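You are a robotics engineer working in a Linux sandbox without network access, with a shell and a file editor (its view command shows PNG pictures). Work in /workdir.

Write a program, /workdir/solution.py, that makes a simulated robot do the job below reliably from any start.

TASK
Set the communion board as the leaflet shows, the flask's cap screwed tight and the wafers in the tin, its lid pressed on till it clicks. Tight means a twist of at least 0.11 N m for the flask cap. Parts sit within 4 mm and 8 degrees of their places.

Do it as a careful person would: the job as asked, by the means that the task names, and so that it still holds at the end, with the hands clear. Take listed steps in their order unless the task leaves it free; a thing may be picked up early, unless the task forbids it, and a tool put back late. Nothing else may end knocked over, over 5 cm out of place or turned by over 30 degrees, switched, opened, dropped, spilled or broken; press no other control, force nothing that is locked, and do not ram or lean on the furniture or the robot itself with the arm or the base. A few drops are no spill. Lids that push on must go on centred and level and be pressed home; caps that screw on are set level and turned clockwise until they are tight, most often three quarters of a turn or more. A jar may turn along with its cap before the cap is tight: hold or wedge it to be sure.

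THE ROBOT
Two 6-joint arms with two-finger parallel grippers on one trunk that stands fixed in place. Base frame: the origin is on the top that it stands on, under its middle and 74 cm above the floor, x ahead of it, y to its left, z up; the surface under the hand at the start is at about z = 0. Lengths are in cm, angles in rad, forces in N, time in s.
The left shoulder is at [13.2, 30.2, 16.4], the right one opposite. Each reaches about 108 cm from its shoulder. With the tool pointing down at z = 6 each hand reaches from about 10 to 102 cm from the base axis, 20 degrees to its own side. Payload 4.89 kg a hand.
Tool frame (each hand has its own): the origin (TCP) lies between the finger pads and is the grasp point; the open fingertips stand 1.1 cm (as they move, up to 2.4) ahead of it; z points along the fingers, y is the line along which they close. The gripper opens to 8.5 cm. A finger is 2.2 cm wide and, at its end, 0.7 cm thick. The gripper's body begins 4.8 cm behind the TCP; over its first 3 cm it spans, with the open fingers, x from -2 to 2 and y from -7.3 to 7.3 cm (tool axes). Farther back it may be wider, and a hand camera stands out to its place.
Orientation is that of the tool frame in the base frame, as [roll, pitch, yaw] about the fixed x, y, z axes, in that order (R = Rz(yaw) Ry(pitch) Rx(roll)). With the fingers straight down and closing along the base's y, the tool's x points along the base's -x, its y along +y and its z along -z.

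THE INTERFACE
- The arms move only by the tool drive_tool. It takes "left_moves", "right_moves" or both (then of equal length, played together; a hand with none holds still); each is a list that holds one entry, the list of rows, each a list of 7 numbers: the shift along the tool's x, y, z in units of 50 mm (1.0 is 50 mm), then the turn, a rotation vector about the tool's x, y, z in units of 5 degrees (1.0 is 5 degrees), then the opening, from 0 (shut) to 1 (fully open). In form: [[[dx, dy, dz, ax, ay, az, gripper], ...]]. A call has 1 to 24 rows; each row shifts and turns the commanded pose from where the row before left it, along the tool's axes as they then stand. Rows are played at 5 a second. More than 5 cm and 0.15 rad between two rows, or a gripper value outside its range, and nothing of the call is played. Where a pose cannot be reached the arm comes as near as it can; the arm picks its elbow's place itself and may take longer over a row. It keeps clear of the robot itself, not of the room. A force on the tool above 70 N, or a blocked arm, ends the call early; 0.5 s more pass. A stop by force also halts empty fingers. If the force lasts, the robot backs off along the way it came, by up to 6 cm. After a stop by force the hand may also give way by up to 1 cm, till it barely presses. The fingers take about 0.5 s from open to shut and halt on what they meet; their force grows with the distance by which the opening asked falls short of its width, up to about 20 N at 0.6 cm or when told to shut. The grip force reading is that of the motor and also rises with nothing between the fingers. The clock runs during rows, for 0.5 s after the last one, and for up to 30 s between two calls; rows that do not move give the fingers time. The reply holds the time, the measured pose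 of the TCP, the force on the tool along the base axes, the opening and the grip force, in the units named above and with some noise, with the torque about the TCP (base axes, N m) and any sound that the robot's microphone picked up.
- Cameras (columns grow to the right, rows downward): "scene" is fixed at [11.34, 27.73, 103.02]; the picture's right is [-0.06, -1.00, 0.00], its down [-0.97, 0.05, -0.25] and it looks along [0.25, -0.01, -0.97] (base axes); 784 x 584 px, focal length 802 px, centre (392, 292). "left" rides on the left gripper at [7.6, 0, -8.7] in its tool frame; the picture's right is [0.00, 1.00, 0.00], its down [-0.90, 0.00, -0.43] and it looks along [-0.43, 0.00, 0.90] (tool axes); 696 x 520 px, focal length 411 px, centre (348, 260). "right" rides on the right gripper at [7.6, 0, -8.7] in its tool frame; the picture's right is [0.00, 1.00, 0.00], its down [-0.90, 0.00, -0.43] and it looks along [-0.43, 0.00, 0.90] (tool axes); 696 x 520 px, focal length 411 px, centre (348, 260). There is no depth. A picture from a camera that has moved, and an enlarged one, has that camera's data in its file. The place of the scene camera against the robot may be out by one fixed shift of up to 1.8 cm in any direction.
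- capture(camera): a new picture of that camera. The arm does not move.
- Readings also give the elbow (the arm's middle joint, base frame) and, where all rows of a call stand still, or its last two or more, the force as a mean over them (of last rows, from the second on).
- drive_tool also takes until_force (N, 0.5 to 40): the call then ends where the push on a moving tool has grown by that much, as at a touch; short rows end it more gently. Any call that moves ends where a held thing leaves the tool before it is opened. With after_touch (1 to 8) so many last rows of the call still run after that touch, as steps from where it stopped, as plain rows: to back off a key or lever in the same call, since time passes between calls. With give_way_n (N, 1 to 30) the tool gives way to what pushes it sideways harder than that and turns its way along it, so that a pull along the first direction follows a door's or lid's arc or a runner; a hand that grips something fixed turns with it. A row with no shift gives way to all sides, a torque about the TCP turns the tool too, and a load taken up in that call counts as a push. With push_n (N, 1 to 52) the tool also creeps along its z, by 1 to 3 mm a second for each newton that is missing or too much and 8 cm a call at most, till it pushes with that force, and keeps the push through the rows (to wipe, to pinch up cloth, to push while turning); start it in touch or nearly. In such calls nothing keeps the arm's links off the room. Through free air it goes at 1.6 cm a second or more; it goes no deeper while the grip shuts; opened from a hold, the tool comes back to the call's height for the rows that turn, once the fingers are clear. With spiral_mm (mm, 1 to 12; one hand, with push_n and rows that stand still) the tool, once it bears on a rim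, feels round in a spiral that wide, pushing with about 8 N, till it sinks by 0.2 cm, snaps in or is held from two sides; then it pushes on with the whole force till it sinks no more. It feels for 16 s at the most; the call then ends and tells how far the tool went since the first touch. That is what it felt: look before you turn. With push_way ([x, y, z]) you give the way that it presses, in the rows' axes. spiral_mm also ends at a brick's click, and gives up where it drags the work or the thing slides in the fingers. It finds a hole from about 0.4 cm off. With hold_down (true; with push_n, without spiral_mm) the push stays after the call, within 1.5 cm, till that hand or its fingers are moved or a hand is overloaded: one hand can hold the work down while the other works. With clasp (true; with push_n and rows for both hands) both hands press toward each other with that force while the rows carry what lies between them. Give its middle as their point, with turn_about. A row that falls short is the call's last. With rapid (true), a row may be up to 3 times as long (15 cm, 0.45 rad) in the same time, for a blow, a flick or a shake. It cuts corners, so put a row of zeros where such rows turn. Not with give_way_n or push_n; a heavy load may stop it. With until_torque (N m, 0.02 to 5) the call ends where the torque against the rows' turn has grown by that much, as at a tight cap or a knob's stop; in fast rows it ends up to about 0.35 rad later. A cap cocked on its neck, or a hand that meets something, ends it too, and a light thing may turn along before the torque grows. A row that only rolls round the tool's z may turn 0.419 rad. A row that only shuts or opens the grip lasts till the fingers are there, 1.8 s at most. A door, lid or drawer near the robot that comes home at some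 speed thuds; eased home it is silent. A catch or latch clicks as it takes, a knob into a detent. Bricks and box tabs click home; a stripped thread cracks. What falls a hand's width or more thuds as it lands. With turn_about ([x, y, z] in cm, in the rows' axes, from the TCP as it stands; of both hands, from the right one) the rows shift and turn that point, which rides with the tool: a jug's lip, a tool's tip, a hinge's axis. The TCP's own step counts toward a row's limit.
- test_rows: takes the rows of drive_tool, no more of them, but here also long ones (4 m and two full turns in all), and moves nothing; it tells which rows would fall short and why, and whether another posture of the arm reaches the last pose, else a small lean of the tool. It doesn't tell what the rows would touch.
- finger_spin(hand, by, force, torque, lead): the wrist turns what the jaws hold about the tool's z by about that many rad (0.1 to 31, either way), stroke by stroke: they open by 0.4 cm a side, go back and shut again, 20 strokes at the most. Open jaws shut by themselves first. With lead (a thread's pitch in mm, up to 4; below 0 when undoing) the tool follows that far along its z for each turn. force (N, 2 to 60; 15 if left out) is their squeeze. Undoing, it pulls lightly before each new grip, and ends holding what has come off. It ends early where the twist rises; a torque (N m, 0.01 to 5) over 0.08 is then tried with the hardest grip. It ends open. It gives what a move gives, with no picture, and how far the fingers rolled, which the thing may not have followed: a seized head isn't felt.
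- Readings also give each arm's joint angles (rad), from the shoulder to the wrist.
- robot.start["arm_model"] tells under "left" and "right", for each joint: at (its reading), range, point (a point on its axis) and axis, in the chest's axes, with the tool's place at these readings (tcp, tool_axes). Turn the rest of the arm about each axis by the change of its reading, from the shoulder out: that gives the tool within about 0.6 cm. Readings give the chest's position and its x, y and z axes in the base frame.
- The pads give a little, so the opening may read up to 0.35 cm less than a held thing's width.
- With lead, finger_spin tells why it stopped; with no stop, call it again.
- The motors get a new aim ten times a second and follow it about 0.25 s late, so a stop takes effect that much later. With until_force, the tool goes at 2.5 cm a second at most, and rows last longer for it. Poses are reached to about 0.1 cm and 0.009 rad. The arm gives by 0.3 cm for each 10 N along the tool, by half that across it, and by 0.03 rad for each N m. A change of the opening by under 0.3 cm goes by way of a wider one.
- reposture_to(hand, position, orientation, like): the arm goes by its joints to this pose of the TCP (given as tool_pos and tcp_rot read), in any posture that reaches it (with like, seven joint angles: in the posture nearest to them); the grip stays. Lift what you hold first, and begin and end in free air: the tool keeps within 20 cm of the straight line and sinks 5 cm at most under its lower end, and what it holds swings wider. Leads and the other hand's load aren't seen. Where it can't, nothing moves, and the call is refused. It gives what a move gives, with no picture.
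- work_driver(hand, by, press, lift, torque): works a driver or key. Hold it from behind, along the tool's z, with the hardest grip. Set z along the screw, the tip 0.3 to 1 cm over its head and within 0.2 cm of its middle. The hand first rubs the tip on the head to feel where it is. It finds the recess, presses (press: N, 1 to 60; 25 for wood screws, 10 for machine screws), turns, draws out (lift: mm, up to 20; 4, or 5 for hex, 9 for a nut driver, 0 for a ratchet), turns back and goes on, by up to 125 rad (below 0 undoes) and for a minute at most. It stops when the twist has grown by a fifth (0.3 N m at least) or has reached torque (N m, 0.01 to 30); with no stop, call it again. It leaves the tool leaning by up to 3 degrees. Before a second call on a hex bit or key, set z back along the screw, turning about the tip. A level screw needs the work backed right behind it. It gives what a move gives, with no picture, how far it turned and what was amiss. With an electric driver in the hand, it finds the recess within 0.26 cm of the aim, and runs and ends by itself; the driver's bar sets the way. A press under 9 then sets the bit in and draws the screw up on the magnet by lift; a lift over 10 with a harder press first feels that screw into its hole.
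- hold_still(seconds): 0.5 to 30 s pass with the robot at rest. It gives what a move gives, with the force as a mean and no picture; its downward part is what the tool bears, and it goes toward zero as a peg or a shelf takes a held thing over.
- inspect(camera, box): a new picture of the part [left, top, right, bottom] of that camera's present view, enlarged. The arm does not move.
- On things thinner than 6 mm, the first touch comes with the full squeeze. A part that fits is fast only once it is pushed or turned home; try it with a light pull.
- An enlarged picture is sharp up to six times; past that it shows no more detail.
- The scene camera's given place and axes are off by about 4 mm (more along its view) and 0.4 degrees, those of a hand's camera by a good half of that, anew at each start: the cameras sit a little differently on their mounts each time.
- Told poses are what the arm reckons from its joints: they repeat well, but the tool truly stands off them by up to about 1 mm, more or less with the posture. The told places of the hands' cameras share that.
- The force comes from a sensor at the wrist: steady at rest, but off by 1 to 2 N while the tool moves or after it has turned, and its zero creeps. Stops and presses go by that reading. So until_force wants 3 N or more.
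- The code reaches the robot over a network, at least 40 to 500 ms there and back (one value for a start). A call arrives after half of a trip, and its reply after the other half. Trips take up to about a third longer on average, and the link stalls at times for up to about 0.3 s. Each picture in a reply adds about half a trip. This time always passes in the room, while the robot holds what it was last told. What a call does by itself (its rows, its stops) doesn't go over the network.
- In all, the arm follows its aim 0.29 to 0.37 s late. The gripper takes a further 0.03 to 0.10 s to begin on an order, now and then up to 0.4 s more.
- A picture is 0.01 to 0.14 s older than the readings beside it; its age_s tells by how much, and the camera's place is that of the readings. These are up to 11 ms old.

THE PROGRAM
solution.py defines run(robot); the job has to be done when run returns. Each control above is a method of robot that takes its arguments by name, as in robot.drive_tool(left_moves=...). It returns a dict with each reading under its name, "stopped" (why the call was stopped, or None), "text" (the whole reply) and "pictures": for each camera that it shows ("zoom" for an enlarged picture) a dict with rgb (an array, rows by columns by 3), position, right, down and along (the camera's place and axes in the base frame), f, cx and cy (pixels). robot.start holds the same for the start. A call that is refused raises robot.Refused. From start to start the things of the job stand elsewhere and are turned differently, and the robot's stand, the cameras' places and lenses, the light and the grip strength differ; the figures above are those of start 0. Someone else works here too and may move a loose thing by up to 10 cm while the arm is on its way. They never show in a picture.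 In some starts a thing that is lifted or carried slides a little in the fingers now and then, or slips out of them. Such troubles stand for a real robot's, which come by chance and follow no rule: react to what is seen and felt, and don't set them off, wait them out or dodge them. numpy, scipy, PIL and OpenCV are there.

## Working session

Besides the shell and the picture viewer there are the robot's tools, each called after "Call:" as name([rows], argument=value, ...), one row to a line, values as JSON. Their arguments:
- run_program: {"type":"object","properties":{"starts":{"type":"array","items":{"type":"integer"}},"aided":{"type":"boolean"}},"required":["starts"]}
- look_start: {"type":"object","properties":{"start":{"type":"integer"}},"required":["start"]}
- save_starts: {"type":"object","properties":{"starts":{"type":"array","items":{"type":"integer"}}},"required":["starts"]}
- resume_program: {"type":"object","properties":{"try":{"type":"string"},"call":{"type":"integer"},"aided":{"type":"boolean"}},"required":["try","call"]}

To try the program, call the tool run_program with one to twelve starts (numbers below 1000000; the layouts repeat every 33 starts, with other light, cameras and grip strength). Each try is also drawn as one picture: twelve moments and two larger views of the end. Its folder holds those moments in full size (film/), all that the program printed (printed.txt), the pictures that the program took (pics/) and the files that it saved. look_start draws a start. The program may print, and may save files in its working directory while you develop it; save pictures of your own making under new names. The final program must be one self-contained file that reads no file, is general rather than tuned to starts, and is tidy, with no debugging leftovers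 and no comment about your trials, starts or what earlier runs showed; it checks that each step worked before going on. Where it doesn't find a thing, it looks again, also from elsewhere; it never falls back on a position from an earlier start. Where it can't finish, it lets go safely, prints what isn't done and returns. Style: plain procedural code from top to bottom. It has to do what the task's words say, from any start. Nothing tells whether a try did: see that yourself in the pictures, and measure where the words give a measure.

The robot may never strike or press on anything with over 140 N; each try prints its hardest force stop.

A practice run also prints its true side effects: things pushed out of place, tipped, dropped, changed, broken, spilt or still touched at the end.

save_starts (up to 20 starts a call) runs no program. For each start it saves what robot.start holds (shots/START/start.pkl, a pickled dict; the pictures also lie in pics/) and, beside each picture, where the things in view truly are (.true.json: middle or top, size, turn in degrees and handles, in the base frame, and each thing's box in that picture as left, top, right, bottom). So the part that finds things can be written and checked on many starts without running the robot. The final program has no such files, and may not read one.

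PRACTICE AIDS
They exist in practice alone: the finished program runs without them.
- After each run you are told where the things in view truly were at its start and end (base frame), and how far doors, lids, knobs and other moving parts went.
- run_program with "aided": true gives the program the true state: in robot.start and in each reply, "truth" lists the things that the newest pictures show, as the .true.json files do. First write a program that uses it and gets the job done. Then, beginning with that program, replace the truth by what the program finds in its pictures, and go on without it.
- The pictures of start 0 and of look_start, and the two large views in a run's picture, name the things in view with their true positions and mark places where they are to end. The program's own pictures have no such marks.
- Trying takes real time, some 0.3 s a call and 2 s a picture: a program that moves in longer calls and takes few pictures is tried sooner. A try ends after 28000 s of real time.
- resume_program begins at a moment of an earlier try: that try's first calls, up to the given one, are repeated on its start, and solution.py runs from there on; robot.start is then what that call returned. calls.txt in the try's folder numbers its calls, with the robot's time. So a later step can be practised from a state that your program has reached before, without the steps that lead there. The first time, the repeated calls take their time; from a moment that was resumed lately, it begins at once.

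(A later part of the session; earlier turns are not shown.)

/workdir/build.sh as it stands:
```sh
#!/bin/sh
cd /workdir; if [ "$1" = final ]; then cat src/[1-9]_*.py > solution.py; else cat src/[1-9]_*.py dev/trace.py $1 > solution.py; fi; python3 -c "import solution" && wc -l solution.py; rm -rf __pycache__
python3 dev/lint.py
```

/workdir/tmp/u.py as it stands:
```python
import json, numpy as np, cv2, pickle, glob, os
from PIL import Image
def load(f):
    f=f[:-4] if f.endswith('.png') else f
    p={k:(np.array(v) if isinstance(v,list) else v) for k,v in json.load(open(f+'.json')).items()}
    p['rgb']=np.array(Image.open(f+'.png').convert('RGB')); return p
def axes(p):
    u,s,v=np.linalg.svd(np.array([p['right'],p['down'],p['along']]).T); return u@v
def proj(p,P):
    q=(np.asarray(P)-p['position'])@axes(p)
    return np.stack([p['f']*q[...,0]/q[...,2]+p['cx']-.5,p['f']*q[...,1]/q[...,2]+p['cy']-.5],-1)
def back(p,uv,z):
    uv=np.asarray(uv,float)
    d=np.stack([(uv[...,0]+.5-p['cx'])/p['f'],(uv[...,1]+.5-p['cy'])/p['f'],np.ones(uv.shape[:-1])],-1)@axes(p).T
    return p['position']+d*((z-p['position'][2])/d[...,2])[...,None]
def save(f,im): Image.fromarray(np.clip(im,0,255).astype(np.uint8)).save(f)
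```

```bash
cd /workdir && cat src/7_job.py
```

```text
# ---------------------------------------------------------------- picking up and setting down

def seat_goal(cell, step):
    """A part's place on the board.  Covers are put on with the hand upright."""
    kind, _, _, rim = step
    pose = seated_part(cell, step, None)["pose"]
    return {"step": step, "poses": turns_of(kind, pose), "costs": 0.0, "rim": rim, "lift": rim - pose[2] + HOVER,
            "ledge": 0.0 if kind in COVERS else rim, "tilts": (-0.1, 0.1) if kind in COVERS else (-0.6, 1.1)}


def table_goal(cell, kind, near, tilt=0.0):
    """Free places on the table, not far off, where the right hand has room to take a part again by its top end."""
    spots = ground_grid(*WORK_AREA, 2.0, 0).reshape(-1, 3)
    balls = np.column_stack([spots + 2.5 * UP, np.full(len(spots), radius_of(kind))])[:, None]
    room = np.minimum(thing_gaps(cell["things"], balls).min(0), clutter_gap(cell, balls - [0, 0, 2.5, 0]) - 1)
    left, right, way = (np.linalg.norm(spots[:, :2] - point[:2], axis=1) for point in (*cell["base"].values(), near))
    free = (room > 1.5) & (left > 22) & (right > 35) & (right < EASY_REACH)
    costs = np.where(free, 0.06 * way + 0.6 * (5 - room), np.inf)
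    poses, prices = [], []
    while len(poses) < 6 and np.isfinite(costs.min()):
        spot = spots[costs.argmin()]
        poses.append([resting(kind, *spot, yaw, tilt) for yaw in np.arange(0, 2 * np.pi, np.pi / 8)])
        prices += [costs.min()] * len(poses[-1])
        costs[np.linalg.norm(spots - spot, axis=1) < 7] = np.inf
    if not poses:
        raise Setback("there is no free place on the table")
    poses = np.concatenate(poses)
    beyond = carried(poses, np.array([[0, 0, height_of(kind) + 7, 4]])) + [0, 0, 4, 0]
    room = np.minimum(thing_gaps(cell["things"], beyond).min(0), clutter_gap(cell, beyond))
    return {"step": None, "poses": poses, "costs": prices + 0.8 * (5 - room), "lift": 1.2, "ledge": 0.0,
            "tilts": (-0.8, 1.6)}


def close_on(cell, hand, kind, grasp, room):
    """Feel down round a part and grip it.  If that fails, the hand opens and goes back up."""
    width, trouble = GRIP[kind][0], f"the fingers met something on the way down to the {kind}"
    if not move(cell, hand, grasp, step=0.5, until_force=6):
        move_exactly(cell, hand, grasp)
        set_gap(cell, hand, GENTLE_GAP.get(kind, 0))
        if is_holding(cell, hand) and abs(finger_gap(cell, hand) - width) < 0.35:
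            return
        set_gap(cell, hand, width + room)
        trouble = f"the fingers did not close on the {kind}"
    move(cell, hand, raised(grasp, 4.0))
    raise Setback(trouble)


def pick_up(cell, thing, plan):
    """Take a last look at a part, grip it and lift it.  A second try at the same spot will prefer another grip."""
    hand, kind, hold = plan["hand"], thing["kind"], plan["hold"]
    lift = look_lift(kind, thing["pose"], plan["pick"])
    cell["gap"][hand] = GRIP[kind][0] + GRIP_ROOM
    go_to(cell, hand, raised(plan["pick"], lift), plan["park"])
    before = thing["pose"]
    check_surroundings(cell, look(cell, hand), thing)
    change = (thing["pose"] - before) * [1, 1, 1, len(turns_of(kind, before)) <= 2, 0]
    if np.linalg.norm(change[:2]) > 0.6:
        raise Setback(f"the {kind} has shifted")
    grasp = unwound(cell, hand, hand_for(part_at(plan["pick"], hold) + change, hold))[0]
    cell["shunned"][hand].append(grasp)
    if not robot_agrees(cell, hand, steps_to(hand_pose(cell, hand), grasp, 1.0)):
        raise Setback(f"the {hand} hand cannot get down to the {kind}")
    move(cell, hand, raised(grasp, lift - 1.5))
    cell["handled"] = True
    try:
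        close_on(cell, hand, kind, grasp, GRIP_ROOM)
    except Setback:
        lose(cell, thing, upset=True)
        raise
    cell["things"], cell["views"] = others_than(cell, thing), []
    short = (grasp - hand_pose(cell, hand))[:3] @ axes_of(grasp)
    cell["load"][hand] = {"kind": kind, "hold": hold + [short[0], 0, short[2], 0, 0]}
    check_hold(cell, hand, look(cell, hand), GRIPPED)
    if move(cell, hand, raised(grasp, 1.0), step=0.5, rest=0):
        raise Setback(f"the {kind} could not be lifted")


def held_likeness(view, kind, pose, shifts):
    """How well the edges, across and along the fingers alike, agree with a held part at this pose plus each shift.

    Colour does not count: from so close, polished metal takes on that of what is under it.
    """
    points, normals = outline(view, kind, pose)
    moved = placed(pose, points) + shifts[:, None]
    shown = in_sight(view, moved) | (abs(points[:, 1]) < GRIP[kind][0] / 2 + 0.01)
    return ((edge_agreement(view, moved, normals) * shown) @ normals ** 2 / (shown @ normals ** 2 + 0.5)).mean(1)


def likeliest_hold(view, here, load, prices):
    """How well a held part can be made to match the picture, and its pose in the hand at that."""
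    kind, contact, guesses = load["kind"], np.array([0, 0, -GRIP[load["kind"]][1], 0, 0]), []
    slides = 0.05 * np.array(list(product(range(-14, 15), range(-3, 4), range(-10 - int(6 * height_of(kind)), 4))))
    for swing in 0.06 * np.arange(-12, 13):
        costs = np.minimum(abs(slides), 1) @ prices[:3] + abs(swing) * prices[3]
        shifts, costs = slides[costs < 0.18] @ axes_of(here * [1, 1, 1, 1, 0]).T, costs[costs < 0.18]
        if len(shifts):
            pivot = hand_for(load["hold"], contact) + [0, 0, 0, 0, swing]
            scores = held_likeness(view, kind, part_at(here, part_at(pivot, contact)), shifts) - costs
            guesses.append((scores.max(), *pivot[:3] + shifts[scores.argmax()] @ axes_of(here), *pivot[3:]))
    score, *pivot = max(guesses)
    return score, part_at(np.array(pivot), contact)


def check_hold(cell, hand, view, prices):
    """Measure how the part sits in the fingers."""
    load, here = cell["load"][hand], hand_pose(cell, hand)
    score, hold = likeliest_hold(view, here, load, prices)
    if score < 0.7 * max(load.setdefault("score", score), KIT[load["kind"]]["match"]):
        other_score, other = likeliest_hold(view, here, load, UPSET)
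        score, hold = (other_score, other) if other_score > score + 0.05 else (score, hold)
    if score < 0.2:
        raise Setback(f"the {load['kind']} does not sit properly in the fingers")
    load["hold"] = hold


def carry_to(cell, hand, goal):
    """Take the held part to above the best of its goal's poses that there is a way to.  Returns that pose's index."""
    kind, hold = cell["load"][hand]["kind"], cell["load"][hand]["hold"]
    poses, costs, gap, lift = landing_station(cell, hand, kind, landing_poses(kind, hold, goal), goal)
    for _ in range(8):
        if not (choice := choose(cell, hand, [(poses, costs, gap, lift)])):
            break
        above = raised(poses[choice[2][0]], goal["lift"] + 1.2 + SAG * height_of(kind))
        if route := find_route(cell, hand, above):
            travel(cell, hand, above, route)
            return choice[2][0]
        costs[abs(wrap(poses[:, 3] - above[3])) < 0.7] = np.inf
    raise Setback(f"there is no way to set the {kind} down")


def line_up(cell, hand, goal):
    """Bring the held part just above its goal, by what the camera shows of both.  Returns the hand's landing pose."""
    load, index = cell["load"][hand], carry_to(cell, hand, goal)
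    kind, board_checked = load["kind"], False
    for _ in range(6):
        view = look(cell, hand)
        check_hold(cell, hand, view, CARRIED)
        if goal["step"]:
            held = {"kind": kind, "pose": part_at(hand_pose(cell, hand), load["hold"])}
            pose, matches, _ = recognise(cell, view, cell["board"], [held])
            if matches:
                set_board(cell, pose)
            elif not board_checked:
                relocate_board(cell)
                index, board_checked = carry_to(cell, hand, seat_goal(cell, goal["step"])), True
                continue
            goal = seat_goal(cell, goal["step"])
        landing = unwound(cell, hand, landing_poses(kind, load["hold"], goal)[index])[0]
        error = raised(landing, goal["lift"]) - hand_pose(cell, hand)
        if np.linalg.norm(error[:3]) < 0.3 and abs(error[4]) < 0.05:
            move_exactly(cell, hand, raised(landing, goal["lift"] - 0.6))
            return landing
        move_exactly(cell, hand, raised(landing, goal["lift"]))
    raise Setback(f"the {kind} could not be lined up")


def lower(cell, hand, goal):
    """Ease the held part down into its place.  If it bears on the rim instead, see how it sits and feel it in."""
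    load = cell["load"][hand]
    enough = 0.25 if load["kind"] in COVERS else 1.0
    for tried in range(4):
        landing = line_up(cell, hand, goal)
        touched = move(cell, hand, raised(landing, -0.2), step=0.15, until_force=4)
        if touched and goal["step"] and 0.3 < depth_in(cell, hand, goal) < enough:
            touched = move(cell, hand, raised(landing, -0.2), step=0.15, until_force=6)
        if tried and touched and depth_in(cell, hand, goal) < enough and is_holding(cell, hand):
            down = -UP @ hand_frame(cell, hand)[1] @ TOOL_TO_HAND
            play(cell, hand, rest=8, push_n=5, spiral_mm=3, push_way=down.tolist())
        if not is_holding(cell, hand):
            raise Setback(f"the {load['kind']} slipped out of the fingers")
        if not touched or not goal["step"] or depth_in(cell, hand, goal) > enough:
            return
        rise = np.clip(depth_in(cell, hand, goal), -1, 1) * UP
        load["hold"] = load["hold"] + [*rise @ hand_frame(cell, hand)[1], 0, 0]
        move_exactly(cell, hand, raised(landing, goal["lift"] + 0.5))
        check_hold(cell, hand, look(cell, hand), BUMPED)
    raise Setback(f"the {load['kind']} did not go into place")


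def depth_in(cell, hand, goal):
    """How far the held part's foot has gone down past the rim."""
    return goal["rim"] - part_at(hand_pose(cell, hand), cell["load"][hand]["hold"])[2]


def draw_back(cell, hand, thing):
    """Raise the fingers till they are clear of a part's top."""
    here = hand_pose(cell, hand)
    goal = raised(here, max(look_lift(thing["kind"], thing["pose"], here), 0))
    if move(cell, hand, goal, step=1.5, rest=2):
        move(cell, hand, goal, step=1.5, rest=2)


def let_go(cell, hand):
    """Open the fingers and draw them up.  Returns the part as a loose thing."""
    load = cell["load"].pop(hand)
    thing = {"kind": load["kind"], "pose": part_at(hand_pose(cell, hand), load["hold"])}
    cell["things"].append(thing)
    set_gap(cell, hand, GRIP[thing["kind"]][0] + RELEASE_ROOM)
    draw_back(cell, hand, thing)
    return thing


def set_aside(cell, hand, goal):
    lower(cell, hand, goal)
    thing = let_go(cell, hand)
    thing["pose"][[2, 4]] = goal["poses"][0, [2, 4]]
    thing["set aside at"] = goal["poses"][0, 4]


# ---------------------------------------------------------------- the cap and the lid

def roll_room(cell, hand, cap):
    """How far the hand can turn, clockwise and the other way, both here and down on the cap."""
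    here, gap, room = hand_pose(cell, hand), GRIP["cap"][0] + RELEASE_ROOM, []
    things = [thing for thing in cell["things"] if thing["kind"] not in ("flask", "cap")]
    drop = hand_for(cap["pose"], hold_for("cap", 0.0, []))[2] - here[2]
    for way in (-1, 1):
        poses = here + np.outer(np.arange(0, 6, 0.1), [0, 0, 0, way, 0])
        clear = thing_gaps(things, moving_balls(cell, hand, raised(poses, drop), gap)).min(0) > 0.5
        for up in (0, drop):
            apart = self_clearance(cell, hand, raised(poses, up), gap, hand_pose(cell, OTHER[hand]))
            clear &= apart > min(SELF_MARGIN, apart[0] - 0.05)
        room.append(max(0.1 * np.cumprod(clear).sum() - 0.25, 0))
    if sum(room) < 0.5:
        cell["shunned"][hand].append(here)
        raise Setback("there is no room to turn the cap")
    return room


def roll_rows(angle, step):
    """Rows that turn the hand clockwise about its own axis."""
    count = int(abs(angle) / step) + 1
    return [[0, 0, 0, 0, 0, np.degrees(angle / count) / 5]] * count


def run_down(cell, hand, cap, least):
    """Turn the cap clockwise, stroke by stroke, till it sinks no more.  A light push keeps the flask still."""
    width, seat, turned = GRIP["cap"][0], seat_pose(cell, cap["step"]), 0.0
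    while turned < least + 2.5:
        set_gap(cell, hand, width + RELEASE_ROOM)
        play(cell, hand, roll_rows(-roll_room(cell, hand, cap)[1], 0.4))
        grip = hand_for(cap["pose"], hold_for("cap", 0.0, []))
        grip[3] = hand_pose(cell, hand)[3]
        close_on(cell, hand, "cap", grip, RELEASE_ROOM)
        stroke = roll_room(cell, hand, cap)[0] / (2 * np.pi)
        play(cell, hand, rest=3, push_n=7)
        height = hand_pose(cell, hand)[2]
        play(cell, hand, roll_rows(2 * np.pi * stroke, 0.25), push_n=7)
        sank = height - hand_pose(cell, hand)[2]
        turned += max(stroke, 0.1)
        cap["pose"][2] = max(cap["pose"][2] - THREAD_PITCH * stroke, seat[2])
        if turned > least and sank < 0.5 * THREAD_PITCH * stroke:
            break
    set_gap(cell, hand, width + RELEASE_ROOM)
    draw_back(cell, hand, cap)


def touch_top(cell, hand, cover, gap):
    """Set the fingertips on the middle of a cover."""
    pose = raised(cover["pose"], height_of(cover["kind"]) + tip_ahead(gap))
    pose[3], cell["gap"][hand] = hand_pose(cell, hand)[3], gap
    move(cell, hand, raised(pose, 1.2), step=0.5)
    move_exactly(cell, hand, raised(pose, 0.8))
    if not move(cell, hand, raised(pose, -0.8), step=0.12, until_force=4):
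        raise Setback(f"the {cover['kind']} is not under the fingers")


def tighten(cell, hand, cap):
    """Wedge the flask down in its recess by pressing on the cap, and turn.  Returns whether the cap bore the twist."""
    clockwise, back = roll_room(cell, hand, cap)
    play(cell, hand, roll_rows(-np.clip(1.2 - clockwise, 0, back), 0.4))
    touch_top(cell, hand, cap, 1.0)
    play(cell, hand, rest=6, push_n=45)
    stopped = play(cell, hand, roll_rows(min(0.95, clockwise + back), 0.04), push_n=45, until_torque=TIGHT)
    play(cell, hand, [[0, 0, -0.1, 0, 0, 0]] * 5)
    draw_back(cell, hand, cap)
    return "torque" in (stopped or "")


def screw_tight(cell, hand, cap):
    for least in (2.5, 0.5, 0.5):
        run_down(cell, hand, cap, least)
        if tighten(cell, hand, cap):
            return
    raise Setback("the cap does not come tight")


def press_home(cell, hand, lid):
    """Press the lid with the fingertips and listen for its click."""
    for force in (25, 45):
        touch_top(cell, hand, lid, 2.5)
        play(cell, hand, rest=6, push_n=force)
        play(cell, hand, [[0, 0, -0.1, 0, 0, 0]] * 5)
        draw_back(cell, hand, lid)
        if "snap" in cell["heard"] or "click" in cell["heard"]:
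            return
    raise Setback("the lid did not click")


def fasten(cell, cover):
    """Screw or press a cover that has been set on, with the hand upright over it."""
    kind, hand = cover["kind"], cover["set by"]
    poses = hand_for(turns_of(kind, cover["pose"]), hold_for(kind, 0.0, []))
    lift, cell["gap"][hand] = look_lift(kind, cover["pose"], poses), GRIP[kind][0] + RELEASE_ROOM
    if np.linalg.norm(hand_pose(cell, hand)[:3] - raised(poses[0], lift)[:3]) > 1:
        go_to_best(cell, hand, poses, lift=lift)
        if not is_seated(cell, look(cell, hand), cover):
            raise Setback(f"the {kind} does not sit in its place")
    (screw_tight if kind == "cap" else press_home)(cell, hand, cover)
    cover["fast"] = True


# ---------------------------------------------------------------- the job

def recast(thing, kind):
    """Take a cross that stands upright as its other kind.  Returns whether the thing was one."""
    fits = {thing["kind"], kind} == {"cross", "flat cross"} and abs(thing["pose"][4]) < 0.1
    if fits:
        thing.update(kind=kind, pose=thing["pose"] * [1, 1, 1, 1, 0] + [0, 0, 0, np.pi / 2, 0])
    return fits


def plan_aside(cell, thing, tilt=0.0, limit=np.inf):
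    """A trip to a free place on the table, unless the part has just been set down like that.

    As a last resort the cross is gripped by the ends of its bar.
    """
    if thing.get("set aside at") == tilt:
        return None
    plan = plan_trip(cell, thing, table_goal(cell, thing["kind"], thing["pose"], tilt), limit)
    if plan is None and limit == np.inf and recast(thing, "flat cross"):
        return plan_aside(cell, thing)
    return plan


def plan_step(cell, step):
    """The next trip toward a step: straight to the board, else by way of the table, else to make room."""
    kind, best, limit = step[0], None, np.inf
    parts = loose_parts(cell, kind)
    for thing in loose_parts(cell):
        recast(thing, "cross")
    for thing in parts:
        if thing["kind"] == kind and (plan := plan_trip(cell, thing, seat_goal(cell, step), limit)):
            best, limit = (thing, plan), plan["cost"]
    for thing in parts:
        for detour, tilt in [(DETOUR, 0.0), (2 * DETOUR, LYING[thing["kind"]])][:1 + is_lying(thing)]:
            if limit > detour + 1 and (plan := plan_aside(cell, thing, tilt, limit - detour)):
                best, limit = (thing, plan), plan["cost"] + detour
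    if best:
        return best
    places = np.array([parts[0]["pose"][:2], seat_pose(cell, step)[:2], cell["base"]["left"][:2]])
    neighbours = [(np.linalg.norm(places - thing["pose"][:2], axis=1).min() - 1.5 * height_of(thing["kind"]), thing)
                  for thing in loose_parts(cell)]
    for apart, thing in sorted(neighbours, key=lambda entry: entry[0]):
        if apart < 9 and (plan := plan_aside(cell, thing)):
            return thing, plan
    lose(cell, parts[0])
    raise Setback(f"no hand can get at the {kind}")


def make_trip(cell, step):
    """Carry one part: the step's own to its place, where it is then seen to sit, or any out of the way."""
    chart_clutter(cell)
    thing, plan = plan_step(cell, step)
    hand = plan["hand"]
    if hand not in cell["mount"]:
        calibrate(cell, hand)
        return
    pick_up(cell, thing, plan)
    if not plan["goal"]["step"]:
        set_aside(cell, hand, plan["goal"])
        return
    cell["heard"] = ""
    lower(cell, hand, seat_goal(cell, step))
    thing = let_go(cell, hand)
    thing.update(seated_part(cell, step, hand))
    if not is_seated(cell, look(cell, hand), thing):
        raise Setback(f"the {step[0]} did not show in place")


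def find_lost(cell):
    if "last place" in cell:
        with suppress(Setback):
            search(cell, missing_kinds(cell))


def gather(cell):
    """While the left arm is still free to swing, it brings over the parts that the right one can hardly reach."""
    find_lost(cell)
    if "left" not in cell["mount"]:
        calibrate(cell, "left")
    for thing in loose_parts(cell):
        far = np.linalg.norm(thing["pose"][:2] - cell["base"]["right"][:2]) > EASY_REACH + 4
        if far and (plan := plan_aside(cell, thing)):
            pick_up(cell, thing, plan)
            set_aside(cell, plan["hand"], plan["goal"])


def do_step(cell, step):
    find_lost(cell)
    while not part_of(cell, step):
        make_trip(cell, step) if loose_parts(cell, step[0]) else search(cell, [step[0]])
    if not part_of(cell, step)["fast"]:
        cell["handled"] = True
        fasten(cell, part_of(cell, step))
    cell["handled"] = False


def recover(cell):
    """After a setback, stand whatever is still held on the table, and find out what has been dropped or upset."""
    for hand, load in list(cell["load"].items()):
        for _ in range(3):
            if hand in cell["load"] and is_holding(cell, hand):
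                with suppress(Setback):
                    set_aside(cell, hand, table_goal(cell, load["kind"], hand_pose(cell, hand)))
        if hand in cell["load"] and is_holding(cell, hand):
            with suppress(Setback):
                move(cell, hand, hand_pose(cell, hand) * [1, 1, 0, 1, 1], step=0.3, until_force=4)
        if hand in cell["load"]:
            lose(cell, let_go(cell, hand), upset=True)
    if cell.pop("handled", False):
        check_board(cell)


def attempt(cell, action, *arguments):
    """Carry an action out, or tidy up after its setback.  Returns whether it worked."""
    try:
        action(cell, *arguments)
        return True
    except Setback as setback:
        print(f"Setback: {setback}.")
        with suppress(Setback):
            recover(cell)
        return False


def withdraw(cell):
    hand = cell["worker"]
    for _, place in parking_places(cell, hand):
        with suppress(Setback):
            return travel(cell, hand, place)


def run(robot):
    start = robot.start
    cell = {"robot": robot, "reading": start, "heard": "", "worker": "right", "load": {}, "mount": {}, "tints": {},
            "things": [], "views": [], "seen": set(), "fallen": set(), "doubted": set(),
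            "gap": dict.fromkeys(SIDE, WIDE_OPEN), "shunned": {hand: [] for hand in SIDE},
            "base": {hand: np.add(start["arm_model"][hand]["point"][0], start["chest position"]) for hand in SIDE},
            "clutter": np.array([ground_grid(*WORK_AREA, 1.0, z)[..., 2] for z in (CLUTTER_TOP, 0)])}
    cell["first heading"] = heading_of(cell, "left")
    if not any(attempt(cell, survey) for _ in range(3)):
        print("Nothing is done: the board was not found.")
        return
    if missing_kinds(cell):
        attempt(cell, search, missing_kinds(cell))
    if bars_left_arm(cell):
        any(attempt(cell, gather) for _ in range(4))
    tries_left = {step[1]: TRIES for step in STEPS}
    for _ in range(3):
        while steps := [step for step in open_steps(cell) if tries_left[step[1]]]:
            if not attempt(cell, do_step, steps[0]):
                tries_left[steps[0][1]] -= 1
        undone = open_steps(cell)
        if attempt(cell, check_board) and open_steps(cell) == undone:
            break
    withdraw(cell)
    undone = ", ".join(step[0] for step in open_steps(cell))
    print(f"Not done: {undone}." if undone else "The board is set.")
```

```bash
cd /workdir && cat src/5_plan.py
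```

```text
# ---------------------------------------------------------------- what is in the way

def carve(cell, view):
    """What lies between a camera and bare table top is empty: lower the maps of unknown clutter accordingly."""
    bare = cv2.erode(cv2.medianBlur(view["table"], 7), np.ones((3, 3))) * (view["range"] > 900)
    for z in range(0, CLUTTER_TOP, 2):
        empty = sample(bare, project(view, ground_grid(*WORK_AREA, 1.0, z))) > 0
        cell["clutter"][:, empty] = np.minimum(cell["clutter"][:, empty], z)


def chart_clutter(cell):
    """Strike the known things from the two clutter maps, of fixtures and of lost parts, and measure to the rest.

    A lying part may have rolled up against a fixture, which has to stay on the map.
    Only the leaflets stand over 10 cm high.  They are well ahead of the robot and lean away from it:
    clutter there is taken to rise no faster than they do from its near edge, and not to fall again behind.
    """
    ground = ground_grid(*WORK_AREA, 1.0, 0)
    for thing, z in product(cell["things"], (1.0, 2.8)):
        cell["clutter"][int(is_lying(thing)):, distance_to(thing["kind"], thing["pose"], ground + z * UP) < 1.6] = 0
    for base in cell["base"].values():
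        cell["clutter"][:, np.linalg.norm(ground[..., :2] - base[:2], axis=-1) < 10] = 0
    (fixtures, lost), depth, highest = ndimage.grey_opening(cell["clutter"], (1, 2, 2)), 0, 0
    for x, row in zip(ground[:, 0, 0], fixtures):
        depth, highest = (depth + 1) * (row > 0) * (x > 20), np.maximum(highest, row) * (row > 0)
        row[:] = np.minimum(highest, np.maximum(10, 1.4 * depth + 2))
    solid = np.arange(CLUTTER_TOP + 10) < np.maximum(fixtures, lost)[..., None]
    cell["leeway"] = ndimage.distance_transform_edt(~solid) - ndimage.distance_transform_edt(solid)


def clutter_gap(cell, balls):
    """For each set of balls, how far it keeps from the clutter.  High up, where the leaflets are, it counts as less."""
    index = np.moveaxis(balls[..., :3] - [*WORK_AREA[0], 0], -1, 0)
    radius = balls[..., 3] + np.clip((balls[..., 2] - 12) / 3, 0, 3)
    return (ndimage.map_coordinates(cell["leeway"], index, order=1, mode="nearest") - radius).min(-1)


def thing_gaps(things, balls):
    """For each thing and each set of balls, their least distance, counted up to 5 cm."""
    gaps = np.full((len(things) + 1, *balls.shape[:-1]), 5.0)
    for gap, thing in zip(gaps, things):
        kind, pose = thing["kind"], thing["pose"]
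        apart = np.linalg.norm(balls[..., :3] - middle_of(kind, pose), axis=-1) - balls[..., 3]
        near = apart < 1.2 * radius_of(kind) + height_of(kind) / 2 + 5
        gap[near] = np.minimum(distance_to(kind, pose, balls[near][:, :3]) - balls[near][:, 3], 5)
    return gaps.min(-1)


def is_lying(thing):
    return abs(thing["pose"][4]) > 0.5


def others_than(cell, thing):
    return [other for other in cell["things"] if other is not thing]


def part_balls(kind):
    points = edges_of(kind)[:, :3]
    points = points[::len(points) // 60 | 1]
    return np.column_stack([points, np.zeros(len(points))])


def moving_balls(cell, hand, poses, gap):
    """The hand and the arm's outer links, these with an allowance for their housings."""
    arm = posture(cell, hand, poses)
    links = [(arm["upper"][:, 4:], 2.5), (arm["fore"], 3.5), (arm["wrist"], 1.3)]
    return np.concatenate([carried(poses, hand_balls(gap)), *[balls + [0, 0, 0, more] for balls, more in links]], 1)


def swing_range(cell, hand):
    """The headings between which an arm can swing without the low end of its upper arm sweeping over something.

    A tall part that has not been seen yet may stand behind the left arm, or anywhere before any part has been.
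    """
    now, ends, limits = heading_of(cell, hand), (-3.0, 3.0), []
    if hand == "left" and {"cross", "flask"} - cell["seen"]:
        ends = (-3.0 if cell["seen"] else now, max(now, cell["first heading"]))
    for end in ends:
        headings = np.linspace(now, end, 60)
        arm = posture(cell, hand, np.array([park_pose(cell, hand, heading) for heading in headings]))
        gaps = thing_gaps(cell["things"], np.concatenate([arm["shoulder"], arm["upper"][:, :1] + [0, 0, 0, 3.8]], 1))
        clear = (gaps > np.minimum(0.5, gaps[:, :1] - 0.01)).all(0)
        limits.append(headings[np.cumprod(clear).sum() - 1])
    return limits


def within_reach(cell, hand, poses, limits):
    arm = posture(cell, hand, poses)
    return arm["ok"] & (limits[0] - 0.02 < arm["heading"]) & (arm["heading"] < limits[1] + 0.02)


# ---------------------------------------------------------------- getting about

def crossing(base, start, end, bulge, hump):
    """Poses from start to end: straight if the bulge is None, else round the arm's base and bulging to one side."""
    fine, swell = np.linspace(start, end, 200), np.sin(np.linspace(0, np.pi, 200))
    fine[:, 2] += hump * swell
    if bulge is not None:
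        one, two = complex(*(start[:2] - base[:2])), complex(*(end[:2] - base[:2]))
        arc = np.linspace(abs(one), abs(two), 200) * np.exp(1j * np.linspace(np.angle(one), np.angle(two), 200))
        arc += 1j * bulge * swell * np.exp(1j * np.angle(two - one))
        fine[:, :2] = base[:2] + np.column_stack([arc.real, arc.imag])
    change = np.diff(fine, axis=0)
    rows = np.maximum(np.linalg.norm(change[:, :3], axis=1) / 3.5, np.linalg.norm(change[:, 3:], axis=1) / 0.11)
    marks = np.linspace(0, rows.sum(), int(rows.sum()) + 2)[1:-1]
    return [*fine[1:][np.searchsorted(rows.cumsum(), marks)], end]


def routes(cell, hand, start, goal):
    """Ways from start to goal as (length, rise, crossing, descent), the shorter first.

    A hand that carries something keeps low, an empty one goes high.
    """
    levels = [{z, z + 2.5, z + 5, *[level for level in (12, CRUISE, 24, 34, 48) if level > min(z, 30)]}
              for z in (start[2], goal[2])]
    span, shapes = np.linalg.norm(goal[:2] - start[:2]), []
    for first, last, bulge, hump in product(*levels, (None, 0, -8, 8, -17, 17), (0, 6)):
        length = abs(first - start[2]) + np.hypot(span, last - first) + abs(last - goal[2]) + hump + abs(bulge or 0)
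        if hand in cell["load"]:
            length += first - start[2] + last - goal[2] + hump
        else:
            length += 3 * (max(CRUISE - first, 0) + max(CRUISE - last, 0))
        shapes.append((length, raised(start, first - start[2]), raised(goal, last - goal[2]), bulge, hump))
    for length, first, last, bulge, hump in sorted(shapes, key=lambda shape: shape[0]):
        yield (length, steps_to(start, first, 3), crossing(cell["base"][hand], first, last, bulge, hump),
               steps_to(last, goal, 3))


def route_risk(cell, hand, poses, aloft, gap):
    """What it costs, as a length, to pass things and clutter as closely as these poses do; infinite if too close."""
    balls, load = moving_balls(cell, hand, poses, gap), cell["load"].get(hand)
    if load:
        part = carried(part_at(poses, load["hold"]), part_balls(load["kind"]))
        part[aloft, :, 2] -= SAG * height_of(load["kind"])
        balls = np.concatenate([balls, part], 1)
    known = np.minimum(thing_gaps(cell["things"], balls).min(0), (balls[..., 2] - balls[..., 3]).min(1))
    unknown = clutter_gap(cell, balls)
    for risk, margin, doubt in ((0, 2.0, 2.0), (25, 1.3, 1.0), (60, 0.6, 0.3), (150, 0.6, -2.0)):
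        if (known[aloft].min() > margin and known.min() > min(known[0], known[-1], 0.6) - 0.3
                and unknown[aloft].min() > doubt and unknown.min() > min(unknown[0], unknown[-1], doubt) - 0.5):
            return risk
    return np.inf


def find_route(cell, hand, goal):
    """Poses that lead to the goal with room to spare, or None."""
    start, goal, other = hand_pose(cell, hand), unwound(cell, hand, goal)[0], hand_pose(cell, OTHER[hand])
    gap, limits = max(finger_gap(cell, hand), cell["gap"][hand]), swing_range(cell, hand)
    start_room, goal_room = self_clearance(cell, hand, np.array([start, goal]), gap, other)
    needed, best, least = min(SELF_MARGIN - 1, start_room - 0.2), None, np.inf
    for length, rise, over, descent in routes(cell, hand, start, goal):
        if length >= least or goal_room < max(SELF_MARGIN - 0.5, needed):
            break
        poses = np.array([start, *rise, *over, *descent])
        if not within_reach(cell, hand, poses[2:], limits).all():
            continue
        cost = length + route_risk(cell, hand, poses, slice(len(rise), -len(descent)), gap)
        if cost < least and (room := self_clearance(cell, hand, poses[2:], gap, other).min()) > needed:
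            cost += 30 * max(min(SELF_MARGIN + 0.3, start_room, goal_room) - room, 0)
            if cost < least and robot_agrees(cell, hand, poses[1:]):
                best, least = [*rise, rise[-1], *over, over[-1], *descent], cost
            elif cost < least:
                needed = min(room, needed + 0.4) + 0.1
    return best


def travel(cell, hand, goal, route=None):
    """Take the hand to a pose, gently if it carries something.  A pose that it fails to get to is shunned."""
    route = route or find_route(cell, hand, goal)
    if route and hand in cell["load"]:
        route = [pose for pair in zip([hand_pose(cell, hand), *route], route) for pose in steps_to(*pair, 2.0)]
    if route is None or play(cell, hand, rows_through(cell, hand, route), rest=1):
        if hand in cell["load"] and not is_holding(cell, hand):
            raise Setback(f"the {cell['load'][hand]['kind']} slipped out of the fingers")
        cell["shunned"][hand].append(goal)
        raise Setback(f"the {hand} hand {'was stopped on its' if route else 'has no clear'} way to {goal[:3].round()}")


def parking_places(cell, hand):
    """Where an idle arm may wait, each place with its cost, cheapest first.  It stays put while the other carries."""
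    if cell["load"]:
        return [(0.0, hand_pose(cell, hand))]
    now, limits = heading_of(cell, hand), swing_range(cell, hand)
    parks = [(price, np.clip(heading, *limits)) for heading, price in PARKS[hand]]
    parks = sorted((price + 0.5 * (abs(heading - now) > 0.1), heading) for price, heading in parks)
    return [(price, park_pose(cell, hand, heading)) for price, heading in parks]


def crowding(cell, hand, poses, gap, things):
    """For each pose, a cost that grows as the arm nears things or its limits; infinite beyond them."""
    balls, arm, limits = moving_balls(cell, hand, poses, gap), posture(cell, hand, poses), swing_range(cell, hand)
    gaps, unknown = thing_gaps(things, balls), clutter_gap(cell, balls)
    cost = 4 * np.exp(-np.maximum(gaps, 0) / 0.5).sum(0) + 3 * np.exp(-unknown / 1.2)
    cost += 3 * (abs(arm["roll"]) > 2.75) + 4 * (abs(arm["heading"][:, None] - limits).min(1) < 0.04)
    cost += 0.12 * abs(arm["roll"] - posture(cell, hand, hand_pose(cell, hand)[None])["roll"])
    for pose in cell["shunned"][hand]:
        alike = np.abs(axes_of(poses) - axes_of(pose)).max(axis=(1, 2)) < 0.4
        cost += 6 * alike * (np.linalg.norm(poses[:, :2] - pose[:2], axis=1) < 3)
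    usable = within_reach(cell, hand, poses, limits) & (gaps.min(0) > 0.1) & (unknown > -2)
    return np.where(usable & ((balls[..., 2] - 1.2 * balls[..., 3]).min(1) > 0.1), cost, np.inf)


def choose(cell, hand, stations, limit=np.inf):
    """Take one pose at each station, and a waiting place for the other arm that leaves room for them all.

    A station is (poses, their costs, finger gap, how far above them the hand must also get).
    Returns (cost, waiting place, the index of the pose at each station), or None if nothing is cheaper than the limit.
    """
    best = None
    for price, park in parking_places(cell, OTHER[hand]):
        if price + sum(station[1].min() for station in stations) >= limit:
            break
        chosen = []
        for poses, costs, gap, lift in stations:
            order = np.argsort(costs)[:np.isfinite(costs).sum()]
            room = np.minimum(*(self_clearance(cell, hand, raised(poses[order], up), gap, park) for up in (0, lift)))
            totals = np.where(room > SELF_MARGIN, costs[order] + 3 * np.exp(SELF_MARGIN - room), np.inf)
            chosen.append(order[totals.argmin()])
            price += totals.min()
        if price < limit:
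            best, limit = (price, park, chosen), price
    return best


def go_to(cell, hand, goal, park):
    """Send the other arm to its waiting place, making way for it if need be, and this hand to its goal."""
    other = OTHER[hand]
    if np.linalg.norm(hand_pose(cell, other)[:3] - park[:3]) > 2:
        if not find_route(cell, other, park):
            travel(cell, hand, parking_places(cell, hand)[0][1])
        travel(cell, other, park)
    cell["worker"] = hand
    travel(cell, hand, goal)


def go_to_best(cell, hand, poses, costs=0.0, lift=0.0):
    """Bring the hand above the best of these poses, and return that pose's index."""
    gap = max(finger_gap(cell, hand), cell["gap"][hand])
    costs = costs + crowding(cell, hand, raised(poses, lift), gap, cell["things"])
    choice = choose(cell, hand, [(poses, costs, gap, lift)])
    if choice is None:
        raise Setback(f"the {hand} hand cannot get to {np.round(poses[:, :3].mean(0))}")
    _, park, (index,) = choice
    go_to(cell, hand, raised(poses[index], lift), park)
    return index


# ---------------------------------------------------------------- choosing grips

def turns_of(kind, pose):
    """All the poses that leave a part standing or lying just as it is in this one, keeping the tilt."""
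    if abs(np.sin(pose[4])) > 0.01:
        return pose[None]
    return pose + np.outer(np.arange(0, 2 * np.pi, np.pi / 12 if is_round(kind) else np.pi), [0, 0, 0, 1, 0])


def hold_for(kind, lean, ends, shift=0.0, sunk=0.0):
    """The part's pose in the hand, leaning this much, gripped as deeply as both ends of its trip allow; or None.

    Each end is (the part's tilt there, how far above its lowest point the fingertips must stay).
    To get into tighter places, the part may be held with a shift toward a corner of the pads, or lower on its body.
    """
    width, height, bite = GRIP[kind]
    height, bite = height - sunk, min(bite, 0.8) if shift else bite
    for tilt, clear in ends:
        above, slant = resting(kind, 0, 0, tilt=tilt)[2] + height * np.cos(tilt) - clear, np.sin(tilt - lean)
        bite = min(bite, (above - 1.1 * abs(slant) + shift * slant) / max(np.cos(tilt - lean), 0.1))
    if bite < (0.45 if is_round(kind) else 0.0):
        return None
    return np.array([shift - height * np.sin(lean), 0, bite - tip_ahead(width) - height * np.cos(lean), 0, lean])


def fingertip_height(poses, gap):
    return poses[..., 2] - tip_ahead(gap) * np.cos(poses[..., 4]) - 1.1 * abs(np.sin(poses[..., 4]))


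def landing_poses(kind, hold, goal):
    """The hand's poses for each of the goal's: the part is down, or all but down with the fingertips at the rim."""
    poses = hand_for(goal["poses"], hold)
    poses[:, 2] += np.maximum(goal["ledge"] + 0.2 - fingertip_height(poses, GRIP[kind][0]), 0)
    return poses


def landing_station(cell, hand, kind, poses, goal):
    """Landing poses cost their crowding, and a little for having the camera on the side away from the board."""
    gap, camera = GRIP[kind][0] + RELEASE_ROOM, placed(poses, [[-7.6, 0, 8.7]])[:, 0, :2]
    outside = np.linalg.norm(camera - cell["board"]["pose"][:2], axis=1)
    costs = crowding(cell, hand, poses, gap, cell["things"]) + goal["costs"] + 0.04 * (outside - outside.min())
    return poses, costs, gap, goal["lift"] + 4


def look_lift(kind, pose, hand_poses):
    """How far above its gripping pose the hand stops for a last look."""
    return top_of(kind, pose) + 2.2 - fingertip_height(hand_poses, GRIP[kind][0]).min()


def bars_left_arm(cell):
    """Whether the flask's place is so near the left shoulder that this arm cannot swing past once it is set."""
    return np.linalg.norm(seat_pose(cell, STEPS[0])[:2] - cell["base"]["left"][:2]) < 23


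def plan_trip(cell, thing, goal, limit=np.inf):
    """The cheapest way to grip a part and land it at the goal, or None."""
    kind, pose, best = thing["kind"], thing["pose"], None
    width, landing = GRIP[kind][0], goal["poses"][0, 4]
    hands = ["right"] if goal["step"] and bars_left_arm(cell) else [cell["worker"], OTHER[cell["worker"]]]
    stances = [turns_of(kind, pose)]
    if len(stances[0]) == 1:
        stances.append((pose * [1, 1, 1, 1, -1] + [0, 0, 0, np.pi, 0])[None])
    clear = max(0.3, goal["ledge"] - goal["poses"][0, 2] + 0.2 - LONGEST_FALL)
    grips = [(shift, 0) for shift in (0, 0.55, -0.55) + (0.85, -0.85, 1.1, -1.1) * (not goal["step"])]
    if landing > 1 and kind in ("flask", "wafers", "cup"):
        grips.append((0, 2.2))
    for (shift, sunk), notch, hand, stance in product(grips, (0, 1, -1, 2, -2, 3, -3, 4, 5, 6), hands, stances):
        lean = wrap(stance[0, 4] - notch * np.pi / 12)
        tilts = wrap(np.array([stance[0, 4], landing]) - lean)
        price = (np.where(tilts > 0, 2, -3) * tilts).sum() + 5 * bool(goal["step"]) * tilts[1] ** 2 + 15 * shift ** 2
        price += 1.5 * (hand != cell["worker"]) + (hand not in cell["mount"])
        hold = hold_for(kind, lean, [(stance[0, 4], 0.3), (landing, clear)], shift, sunk)
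        if price >= limit or hold is None or not goal["tilts"][0] <= tilts[1] <= goal["tilts"][1]:
            continue
        picks, puts = hand_for(stance, hold), landing_poses(kind, hold, goal)
        picks[:, 4], puts[:, 4] = tilts
        stations = [(picks, crowding(cell, hand, picks, width + GRIP_ROOM, others_than(cell, thing)),
                     width + GRIP_ROOM, look_lift(kind, pose, picks))]
        if not choose(cell, hand, stations, limit - price):
            continue
        if choice := choose(cell, hand, [*stations, landing_station(cell, hand, kind, puts, goal)], limit - price):
            limit = price + choice[0]
            best = {"cost": limit, "hand": hand, "park": choice[1], "pick": picks[choice[2][0]],
                    "hold": hold, "goal": goal}
    return best
```

```bash
cd /workdir && ./build.sh && cat tmp/stock.py && cat dev/trace.py && cat tmp/lg.sh && cat tmp/ds.py
```

```text
1848 solution.py
unused: set() lines 1788 long []
exec(open('tmp/ds.py').read())
from multiprocessing import Pool
_c=candidates
def one(d):
    global candidates
    cell,V,T=surveyset(d); log={}
    cell['clutter']=np.full(cell['clutter'].shape[-2:],CLUTTER_TOP); fixcell(cell)
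    for v in V: carve(cell,v)
    def candidates(views,kind,*a,**k): log[kind]=_c(views,kind,*a,**k); return log[kind]
    take_stock(cell); s=d[5:]+' bare %.2f '%(cell['clutter'][0]==0).mean(); rec=[]
    for k,L in log.items():
        tr=[(sc,w) for sc,w,p in L if any(t['kind']==k and np.linalg.norm(t['pose'][:2]-p[:2])<1 for t in T)]
        fa=[(sc,w,p) for sc,w,p in L if not any(t['kind']!='board' and np.linalg.norm(t['pose'][:2]-p[:2])<radius_of(k)+radius_of(t['kind'])-.5 for t in T) and w>.7 and not(k=='cap' and has_hole(V,k,p))]
        tr=[x for x in tr if x[1]>.7]
        ot=[(sc,t['kind']) for sc,w,p in L for t in T if t['kind'] not in('board',k) and np.linalg.norm(t['pose'][:2]-p[:2])<2 and w>.7]
        rec.append((k,min(tr)[0] if tr else np.nan,fa[0][0] if fa else 0,fa[0][2][:2] if fa else None,max(ot or [(0,'')])))
        if k=='cap': rec.append(('nut',0,max([sc for sc,w,p in L if w>.7 and not any(np.linalg.norm(t['pose'][:2]-p[:2])<3 for t in T)] or [0]),None,(0,'')))
    bad=[(t['kind'],t['pose'][:2]) for t in cell['things'] if not any(u['kind']==t['kind'] and np.linalg.norm(t['pose'][:2]-u['pose'][:2])<1 for u in T)]
    g=lambda k,w:max([sc for sc,_,p in log[k] for t in T if t['kind']==w and np.linalg.norm(t['pose'][:2]-p[:2])<2] or [0])
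    rec.append(('p-margin',g('plate','plate')-g('tin','plate'),0,None,(0,''))); rec.append(('t-margin',g('tin','tin')-g('plate','tin'),0,None,(0,''))); rec.append(('w-margin',g('wafers','wafers')-g('cup','wafers'),0,None,(0,'')))
    return s,rec,missing_kinds(cell),bad
if __name__=='__main__':
    with Pool(2) as p: A=p.map(one,allruns())
    for s,rec,m,bad in A:
        if m or bad: print(s,m,bad)
    for i,r in enumerate(A[0][1]):
        k=r[0]; F=sorted(A,key=lambda a:-a[1][i][2])[:3]
        print(k,KIT.get(k,{}).get('match'),'true lowest',np.sort([a[1][i][1] for a in A])[:4],'false',*['%.2f %s %s'%(a[1][i][2],a[0].split()[0][9:],None if a[1][i][3] is None else a[1][i][3].round()) for a in F],'other',*['%.2f %s'%x for x in sorted([a[1][i][4] for a in A])[::-1][:3]])


# ================= development tracing (not part of the final file)
import pickle as _pk, time as _tm, traceback as _tb
np.set_printoptions(precision=2,suppress=True,linewidth=220)
_L=[]; _P=[]; _S={}
def _log(*a):
    c=_S.get('cell'); _L.append('[%d %.0f] '%(_S.get('n',0),c['reading']['time_s'] if c else 0)+' '.join(str(x) for x in a))
def _state(cell):
    return _pk.loads(_pk.dumps({k:({a:b for a,b in v.items() if a not in('pictures','text')} if k=='reading' else v.astype(np.int8) if k=='clutter' else v) for k,v in cell.items() if k not in('robot','views','leeway','tints')}))
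class _R:
    def __init__(s,r): s.r=r; s.start=r.start; s.Refused=r.Refused
    def __getattr__(s,name):
        def f(**kw):
            _S['n']=_S.get('n',0)+1
            r=getattr(s.r,name)(**kw)
            if name=='capture':
                p={k:v for k,v in r['pictures'][kw['camera']].items() if k!='rgb'}
                _P.append(dict(pic=p,cam=kw['camera'],call=_S['n'],cell=_state(_S['cell']),truth=r.get('truth'),by=[x.name for x in _tb.extract_stack() if x.name!='g'][-3]))
            elif name=='test_rows':
                if 'fall short' in r['text']: _log('  test_rows:',r['text'][:200])
            else:
                h='left' if 'left_moves' in kw else 'right'
                ex={k:v for k,v in kw.items() if 'moves' not in k}
                if ex or r['stopped'] or r.get('heard') or 'out of reach' in r['text']:
                    _log('   ',h[0],ex,r[h+'_tool_pos'],'F',r[h+'_ft_force'],'Tz',r[h+'_torque'][2],'g',r[h+'_finger_gap'],(r['stopped'] or '').replace('the force on the tool changed by as much as was asked','touch').split('): ')[-1].split('; the comm')[0][:70],r.get('heard') or '',[v[:150] for k,v in r.items() if 'out of reach' in k or 'spiral' in k] or '')
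            return r
        return f
def _wrap(name,after=None,before=None):
    f=globals()[name]
    def g(*a,**k):
        b=before(*a,**k) if before else None; t=_tm.process_time()
        r=f(*a,**k); _S['dt']=_tm.process_time()-t; _S['b']=b
        if after: after(r,*a,**k)
        return r
    globals()[name]=g
def _th(t): return '%s%s'%(t['kind'],t['pose'])
_wrap('attempt',before=lambda c,a,*x:(_S.update(cell=c),_log('==',a.__name__,*x)))
_wrap('recover',before=lambda c:_log('!! SETBACK',__import__('sys').exc_info()[1]))
_wrap('take_stock',lambda r,c,*a:_log('stock %.1fs'%_S['dt'],len(c['views']),'views',*[_th(t) for t in c['things'][_S['b']:]],'missing',missing_kinds(c)),lambda c,*a:len(c['things']))
_wrap('candidates',lambda r,v,k,g,t=0,**kw:_log('   cand',k,'%.2f'%t,*['%.2f/%.1f(%.0f,%.0f)'%(s,w,*p[:2]) for s,w,p in r[:6 if k=='cup' else 3]]))
_wrap('calibrate',lambda r,c,h:_log('calib',h,c['mount'][h][:3],np.degrees(c['mount'][h][3:]),c['board']['pose']))
_wrap('plan_step',lambda r,c,s:_log('plan %.1fs'%_S['dt'],_th(r[0]),r[1]['hand'],'cost %.1f'%r[1]['cost'],'pick',r[1]['pick'],'park %.2f'%r[1]['park'][3],'' if r[1]['goal']['step'] else 'ASIDE'))
_wrap('find_route',lambda r,c,h,g:_log('  route',h,g,None if r is None else len(r),'%.1fs'%_S['dt']) if r is None or _S['dt']>2 else None)
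def _rec(r,c,v,t,extra=(),reach=1):
    s,w=likeness([v],t['kind'],r[0],others=[*others_than(c,t),*extra])
    _log('  see',t['kind'],(r[0]-t['pose'])[:4],'%.2f/%.1f'%(s[0],w[0]),'' if r[1] else 'NO')
_wrap('recognise',_rec)
_wrap('check_hold',lambda r,c,h,v,p:_log('  hold',{GRIPPED:'G',CARRIED:'C',BUMPED:'B'}[p],c['load'][h]['kind'],c['load'][h]['hold']-_S['b'],'%.2f'%held_likeness(v,c['load'][h]['kind'],part_at(hand_pose(c,h),c['load'][h]['hold']),np.zeros((1,3)))[0],'gap',finger_gap(c,h)),lambda c,h,v,p:c['load'][h]['hold'].copy())
_wrap('line_up',lambda r,c,h,g:_log('  landing',r))
_wrap('tighten',lambda r,*a:_log('twist',r))
_F=[]
_wrap('find_route',lambda r,c,h,g:_F.append((_S['n'],_state(c),h,g)) if r is None else None)
_run=run
def run(robot):
    import faulthandler,resource; faulthandler.enable(open('fault.txt','w'))
    try: _run(_R(robot))
    finally:
        _log('peak MB',resource.getrusage(0).ru_maxrss//1024,'cpu',int(_tm.process_time()),'limits',resource.getrlimit(resource.RLIMIT_AS),resource.getrlimit(resource.RLIMIT_CPU))
        open('log.txt','w').write('\n'.join(_L)+'\n'); _pk.dump(_P,open('data.pkl','wb')); _pk.dump(_F,open('fails.pkl','wb'))
#!/bin/sh
# short log of a run
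grep -v "cand\|  see\|hold [GC]\|landing\|^\[[0-9 ]*\]     " runs/$1/log.txt | cut -c1-${2:-200}
import sys,time; sys.path.insert(0,'tmp')
import u as U, glob, pickle, json
import numpy as np
np.set_printoptions(precision=3,suppress=True,linewidth=200)
for f in sorted(glob.glob('src/[1-9]_*.py')): exec(compile(open(f).read(),f,'exec'))
NAME={'communion cup':'cup','juice flask':'flask','wafer pack':'wafers','footed plate':'plate','brass cross':'cross','flask cap':'cap','tin lid':'lid','bread tin':'tin','communion board':'board'}
def mkcell(s):
    st=pickle.load(open(f'shots/{s%33}/start.pkl','rb'))
    return dict(robot=None,reading=st,heard='',gap={h:8.5 for h in SIDE},base={h:np.add(st['arm_model'][h]['point'][0],st['chest position']) for h in SIDE},tints={},mount={})
def truth(T):
    return [dict(kind=NAME[t['name']],pose=np.array([*t['centre'][:2],0,np.radians(t['yaw']),0])) for t in T if t['name'] in NAME]
def dataset(s):
    D,T=pickle.load(open(f'runs/013_start{s}/data.pkl','rb')); cell=mkcell(s)
    fs=[f for f in sorted(glob.glob(f'runs/013_start{s}/pics/*.png')) if '000_' not in f]; V=[]
    for d,f in zip(D,fs):
        d['rgb']=U.load(f)['rgb']; cell['reading']=d['reading']
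        v=view_of(cell,d['cam'],d); v.update(tag=d['tag'],rgb=d['rgb'],file=f); V.append(v)
    return cell,V,truth(T)
def draw(v,things,k=2,mask=True,occl=False):
    im=v['rgb'].astype(float); im=(im/255)**.7*255
    if mask: im[v['range']<900]=im[v['range']<900]*.6+[60,0,60]
    im=cv2.resize(im.astype(np.uint8),None,fx=k,fy=k,interpolation=cv2.INTER_CUBIC)
    for t in things:
        p,n=outline(v,t['kind'],t['pose'],[o for o in things if o is not t] if occl else ())
        for q in project(v,placed(t['pose'],p)):
            if abs(q).max()<2000: cv2.circle(im,tuple(int(round(a)) for a in (q+.5)*k-.5),1,(0,255,255),-1)
    return im
def crop(v,t,things=None,k=4,size=400,**kw):
    c=(project(v,middle_of(t['kind'],t['pose']))+.5)*k
    return cv2.getRectSubPix(draw(v,things or [t],k,**kw),(size,size),tuple(np.round(c)+.5))
def sheet(ims,cols,f='tmp/a.png'):
    h=max(i.shape[0] for i in ims); w=max(i.shape[1] for i in ims)
    W=np.zeros((h*-(-len(ims)//cols),w*cols,3),np.uint8)
    for i,m in enumerate(ims): W[h*(i//cols):,w*(i%cols):][:m.shape[0],:m.shape[1]]=m
    U.save(f,W)
def calibrated(s):
    cell,V,T=dataset(s); M=pickle.load(open('tmp/mounts.pkl','rb'))
    V=[remounted(v,M[s,v['camera']][5:]) if (s,v['camera']) in M else v for v in V]
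    return cell,V,T
def runviews(d,sel=None):
    P=pickle.load(open(f'{d}/data.pkl','rb'))
    fs=sorted([f for f in glob.glob(f'{d}/pics/*.png') if '/000_' not in f],key=lambda f:int(f.split('/')[-1].split('_')[0])); V=[]; tints={}
    assert len(fs)==len(P),(len(fs),len(P))
    for i,(p,f) in enumerate(zip(P,fs)):
        if sel and not sel(p) and i>2: continue
        cell=dict(p['cell'],tints=tints,views=[]); pic=dict(p['pic'],rgb=U.load(f)['rgb'])
        v=view_of(cell,p['cam'],pic); v.update(rgb=pic['rgb'],file=f,cell=cell,call=p['call'],by=p['by'],truth=p['truth'])
        if not sel or sel(p): V.append(v)
    return V
def surveyset(d,upto=10):
    """first views of a run, remounted, with the cell just before take_stock and the truth"""
    P=pickle.load(open(f'{d}/data.pkl','rb')); last=P[upto-1]['call']
    V=runviews(d,lambda p:p['call']<=last); cell=dict(P[10]['cell'],tints=V[-1]['cell']['tints'])
    cell['views']=[remounted(v,cell['mount'].get(v['camera'],np.zeros(6))) for v in V]
    cell['things']=[cell['board']]; cell['fallen']=set()
    s=int(d.split('start')[1]); T=truth(json.load(open(f'shots/{s%33}/pics/000_right.true.json'))['things'])
    for v in V:
        for u in truth(v['truth'] or []):
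            if not any(np.linalg.norm(u['pose'][:2]-w['pose'][:2])<1 for w in T): T.append(u)
    cell['load']={}
    return cell,cell['views'],T
def allruns():
    import os
    return list({int(d.split('start')[1]):d for d in sorted(glob.glob('runs/*_start*')) if os.path.exists(d+'/data.pkl') and d>'runs/024'}.values())
def fixcell(c):
    if np.ndim(c['clutter'])==2: c['clutter']=np.array([c['clutter'],0*c['clutter']],float)
    return c
```

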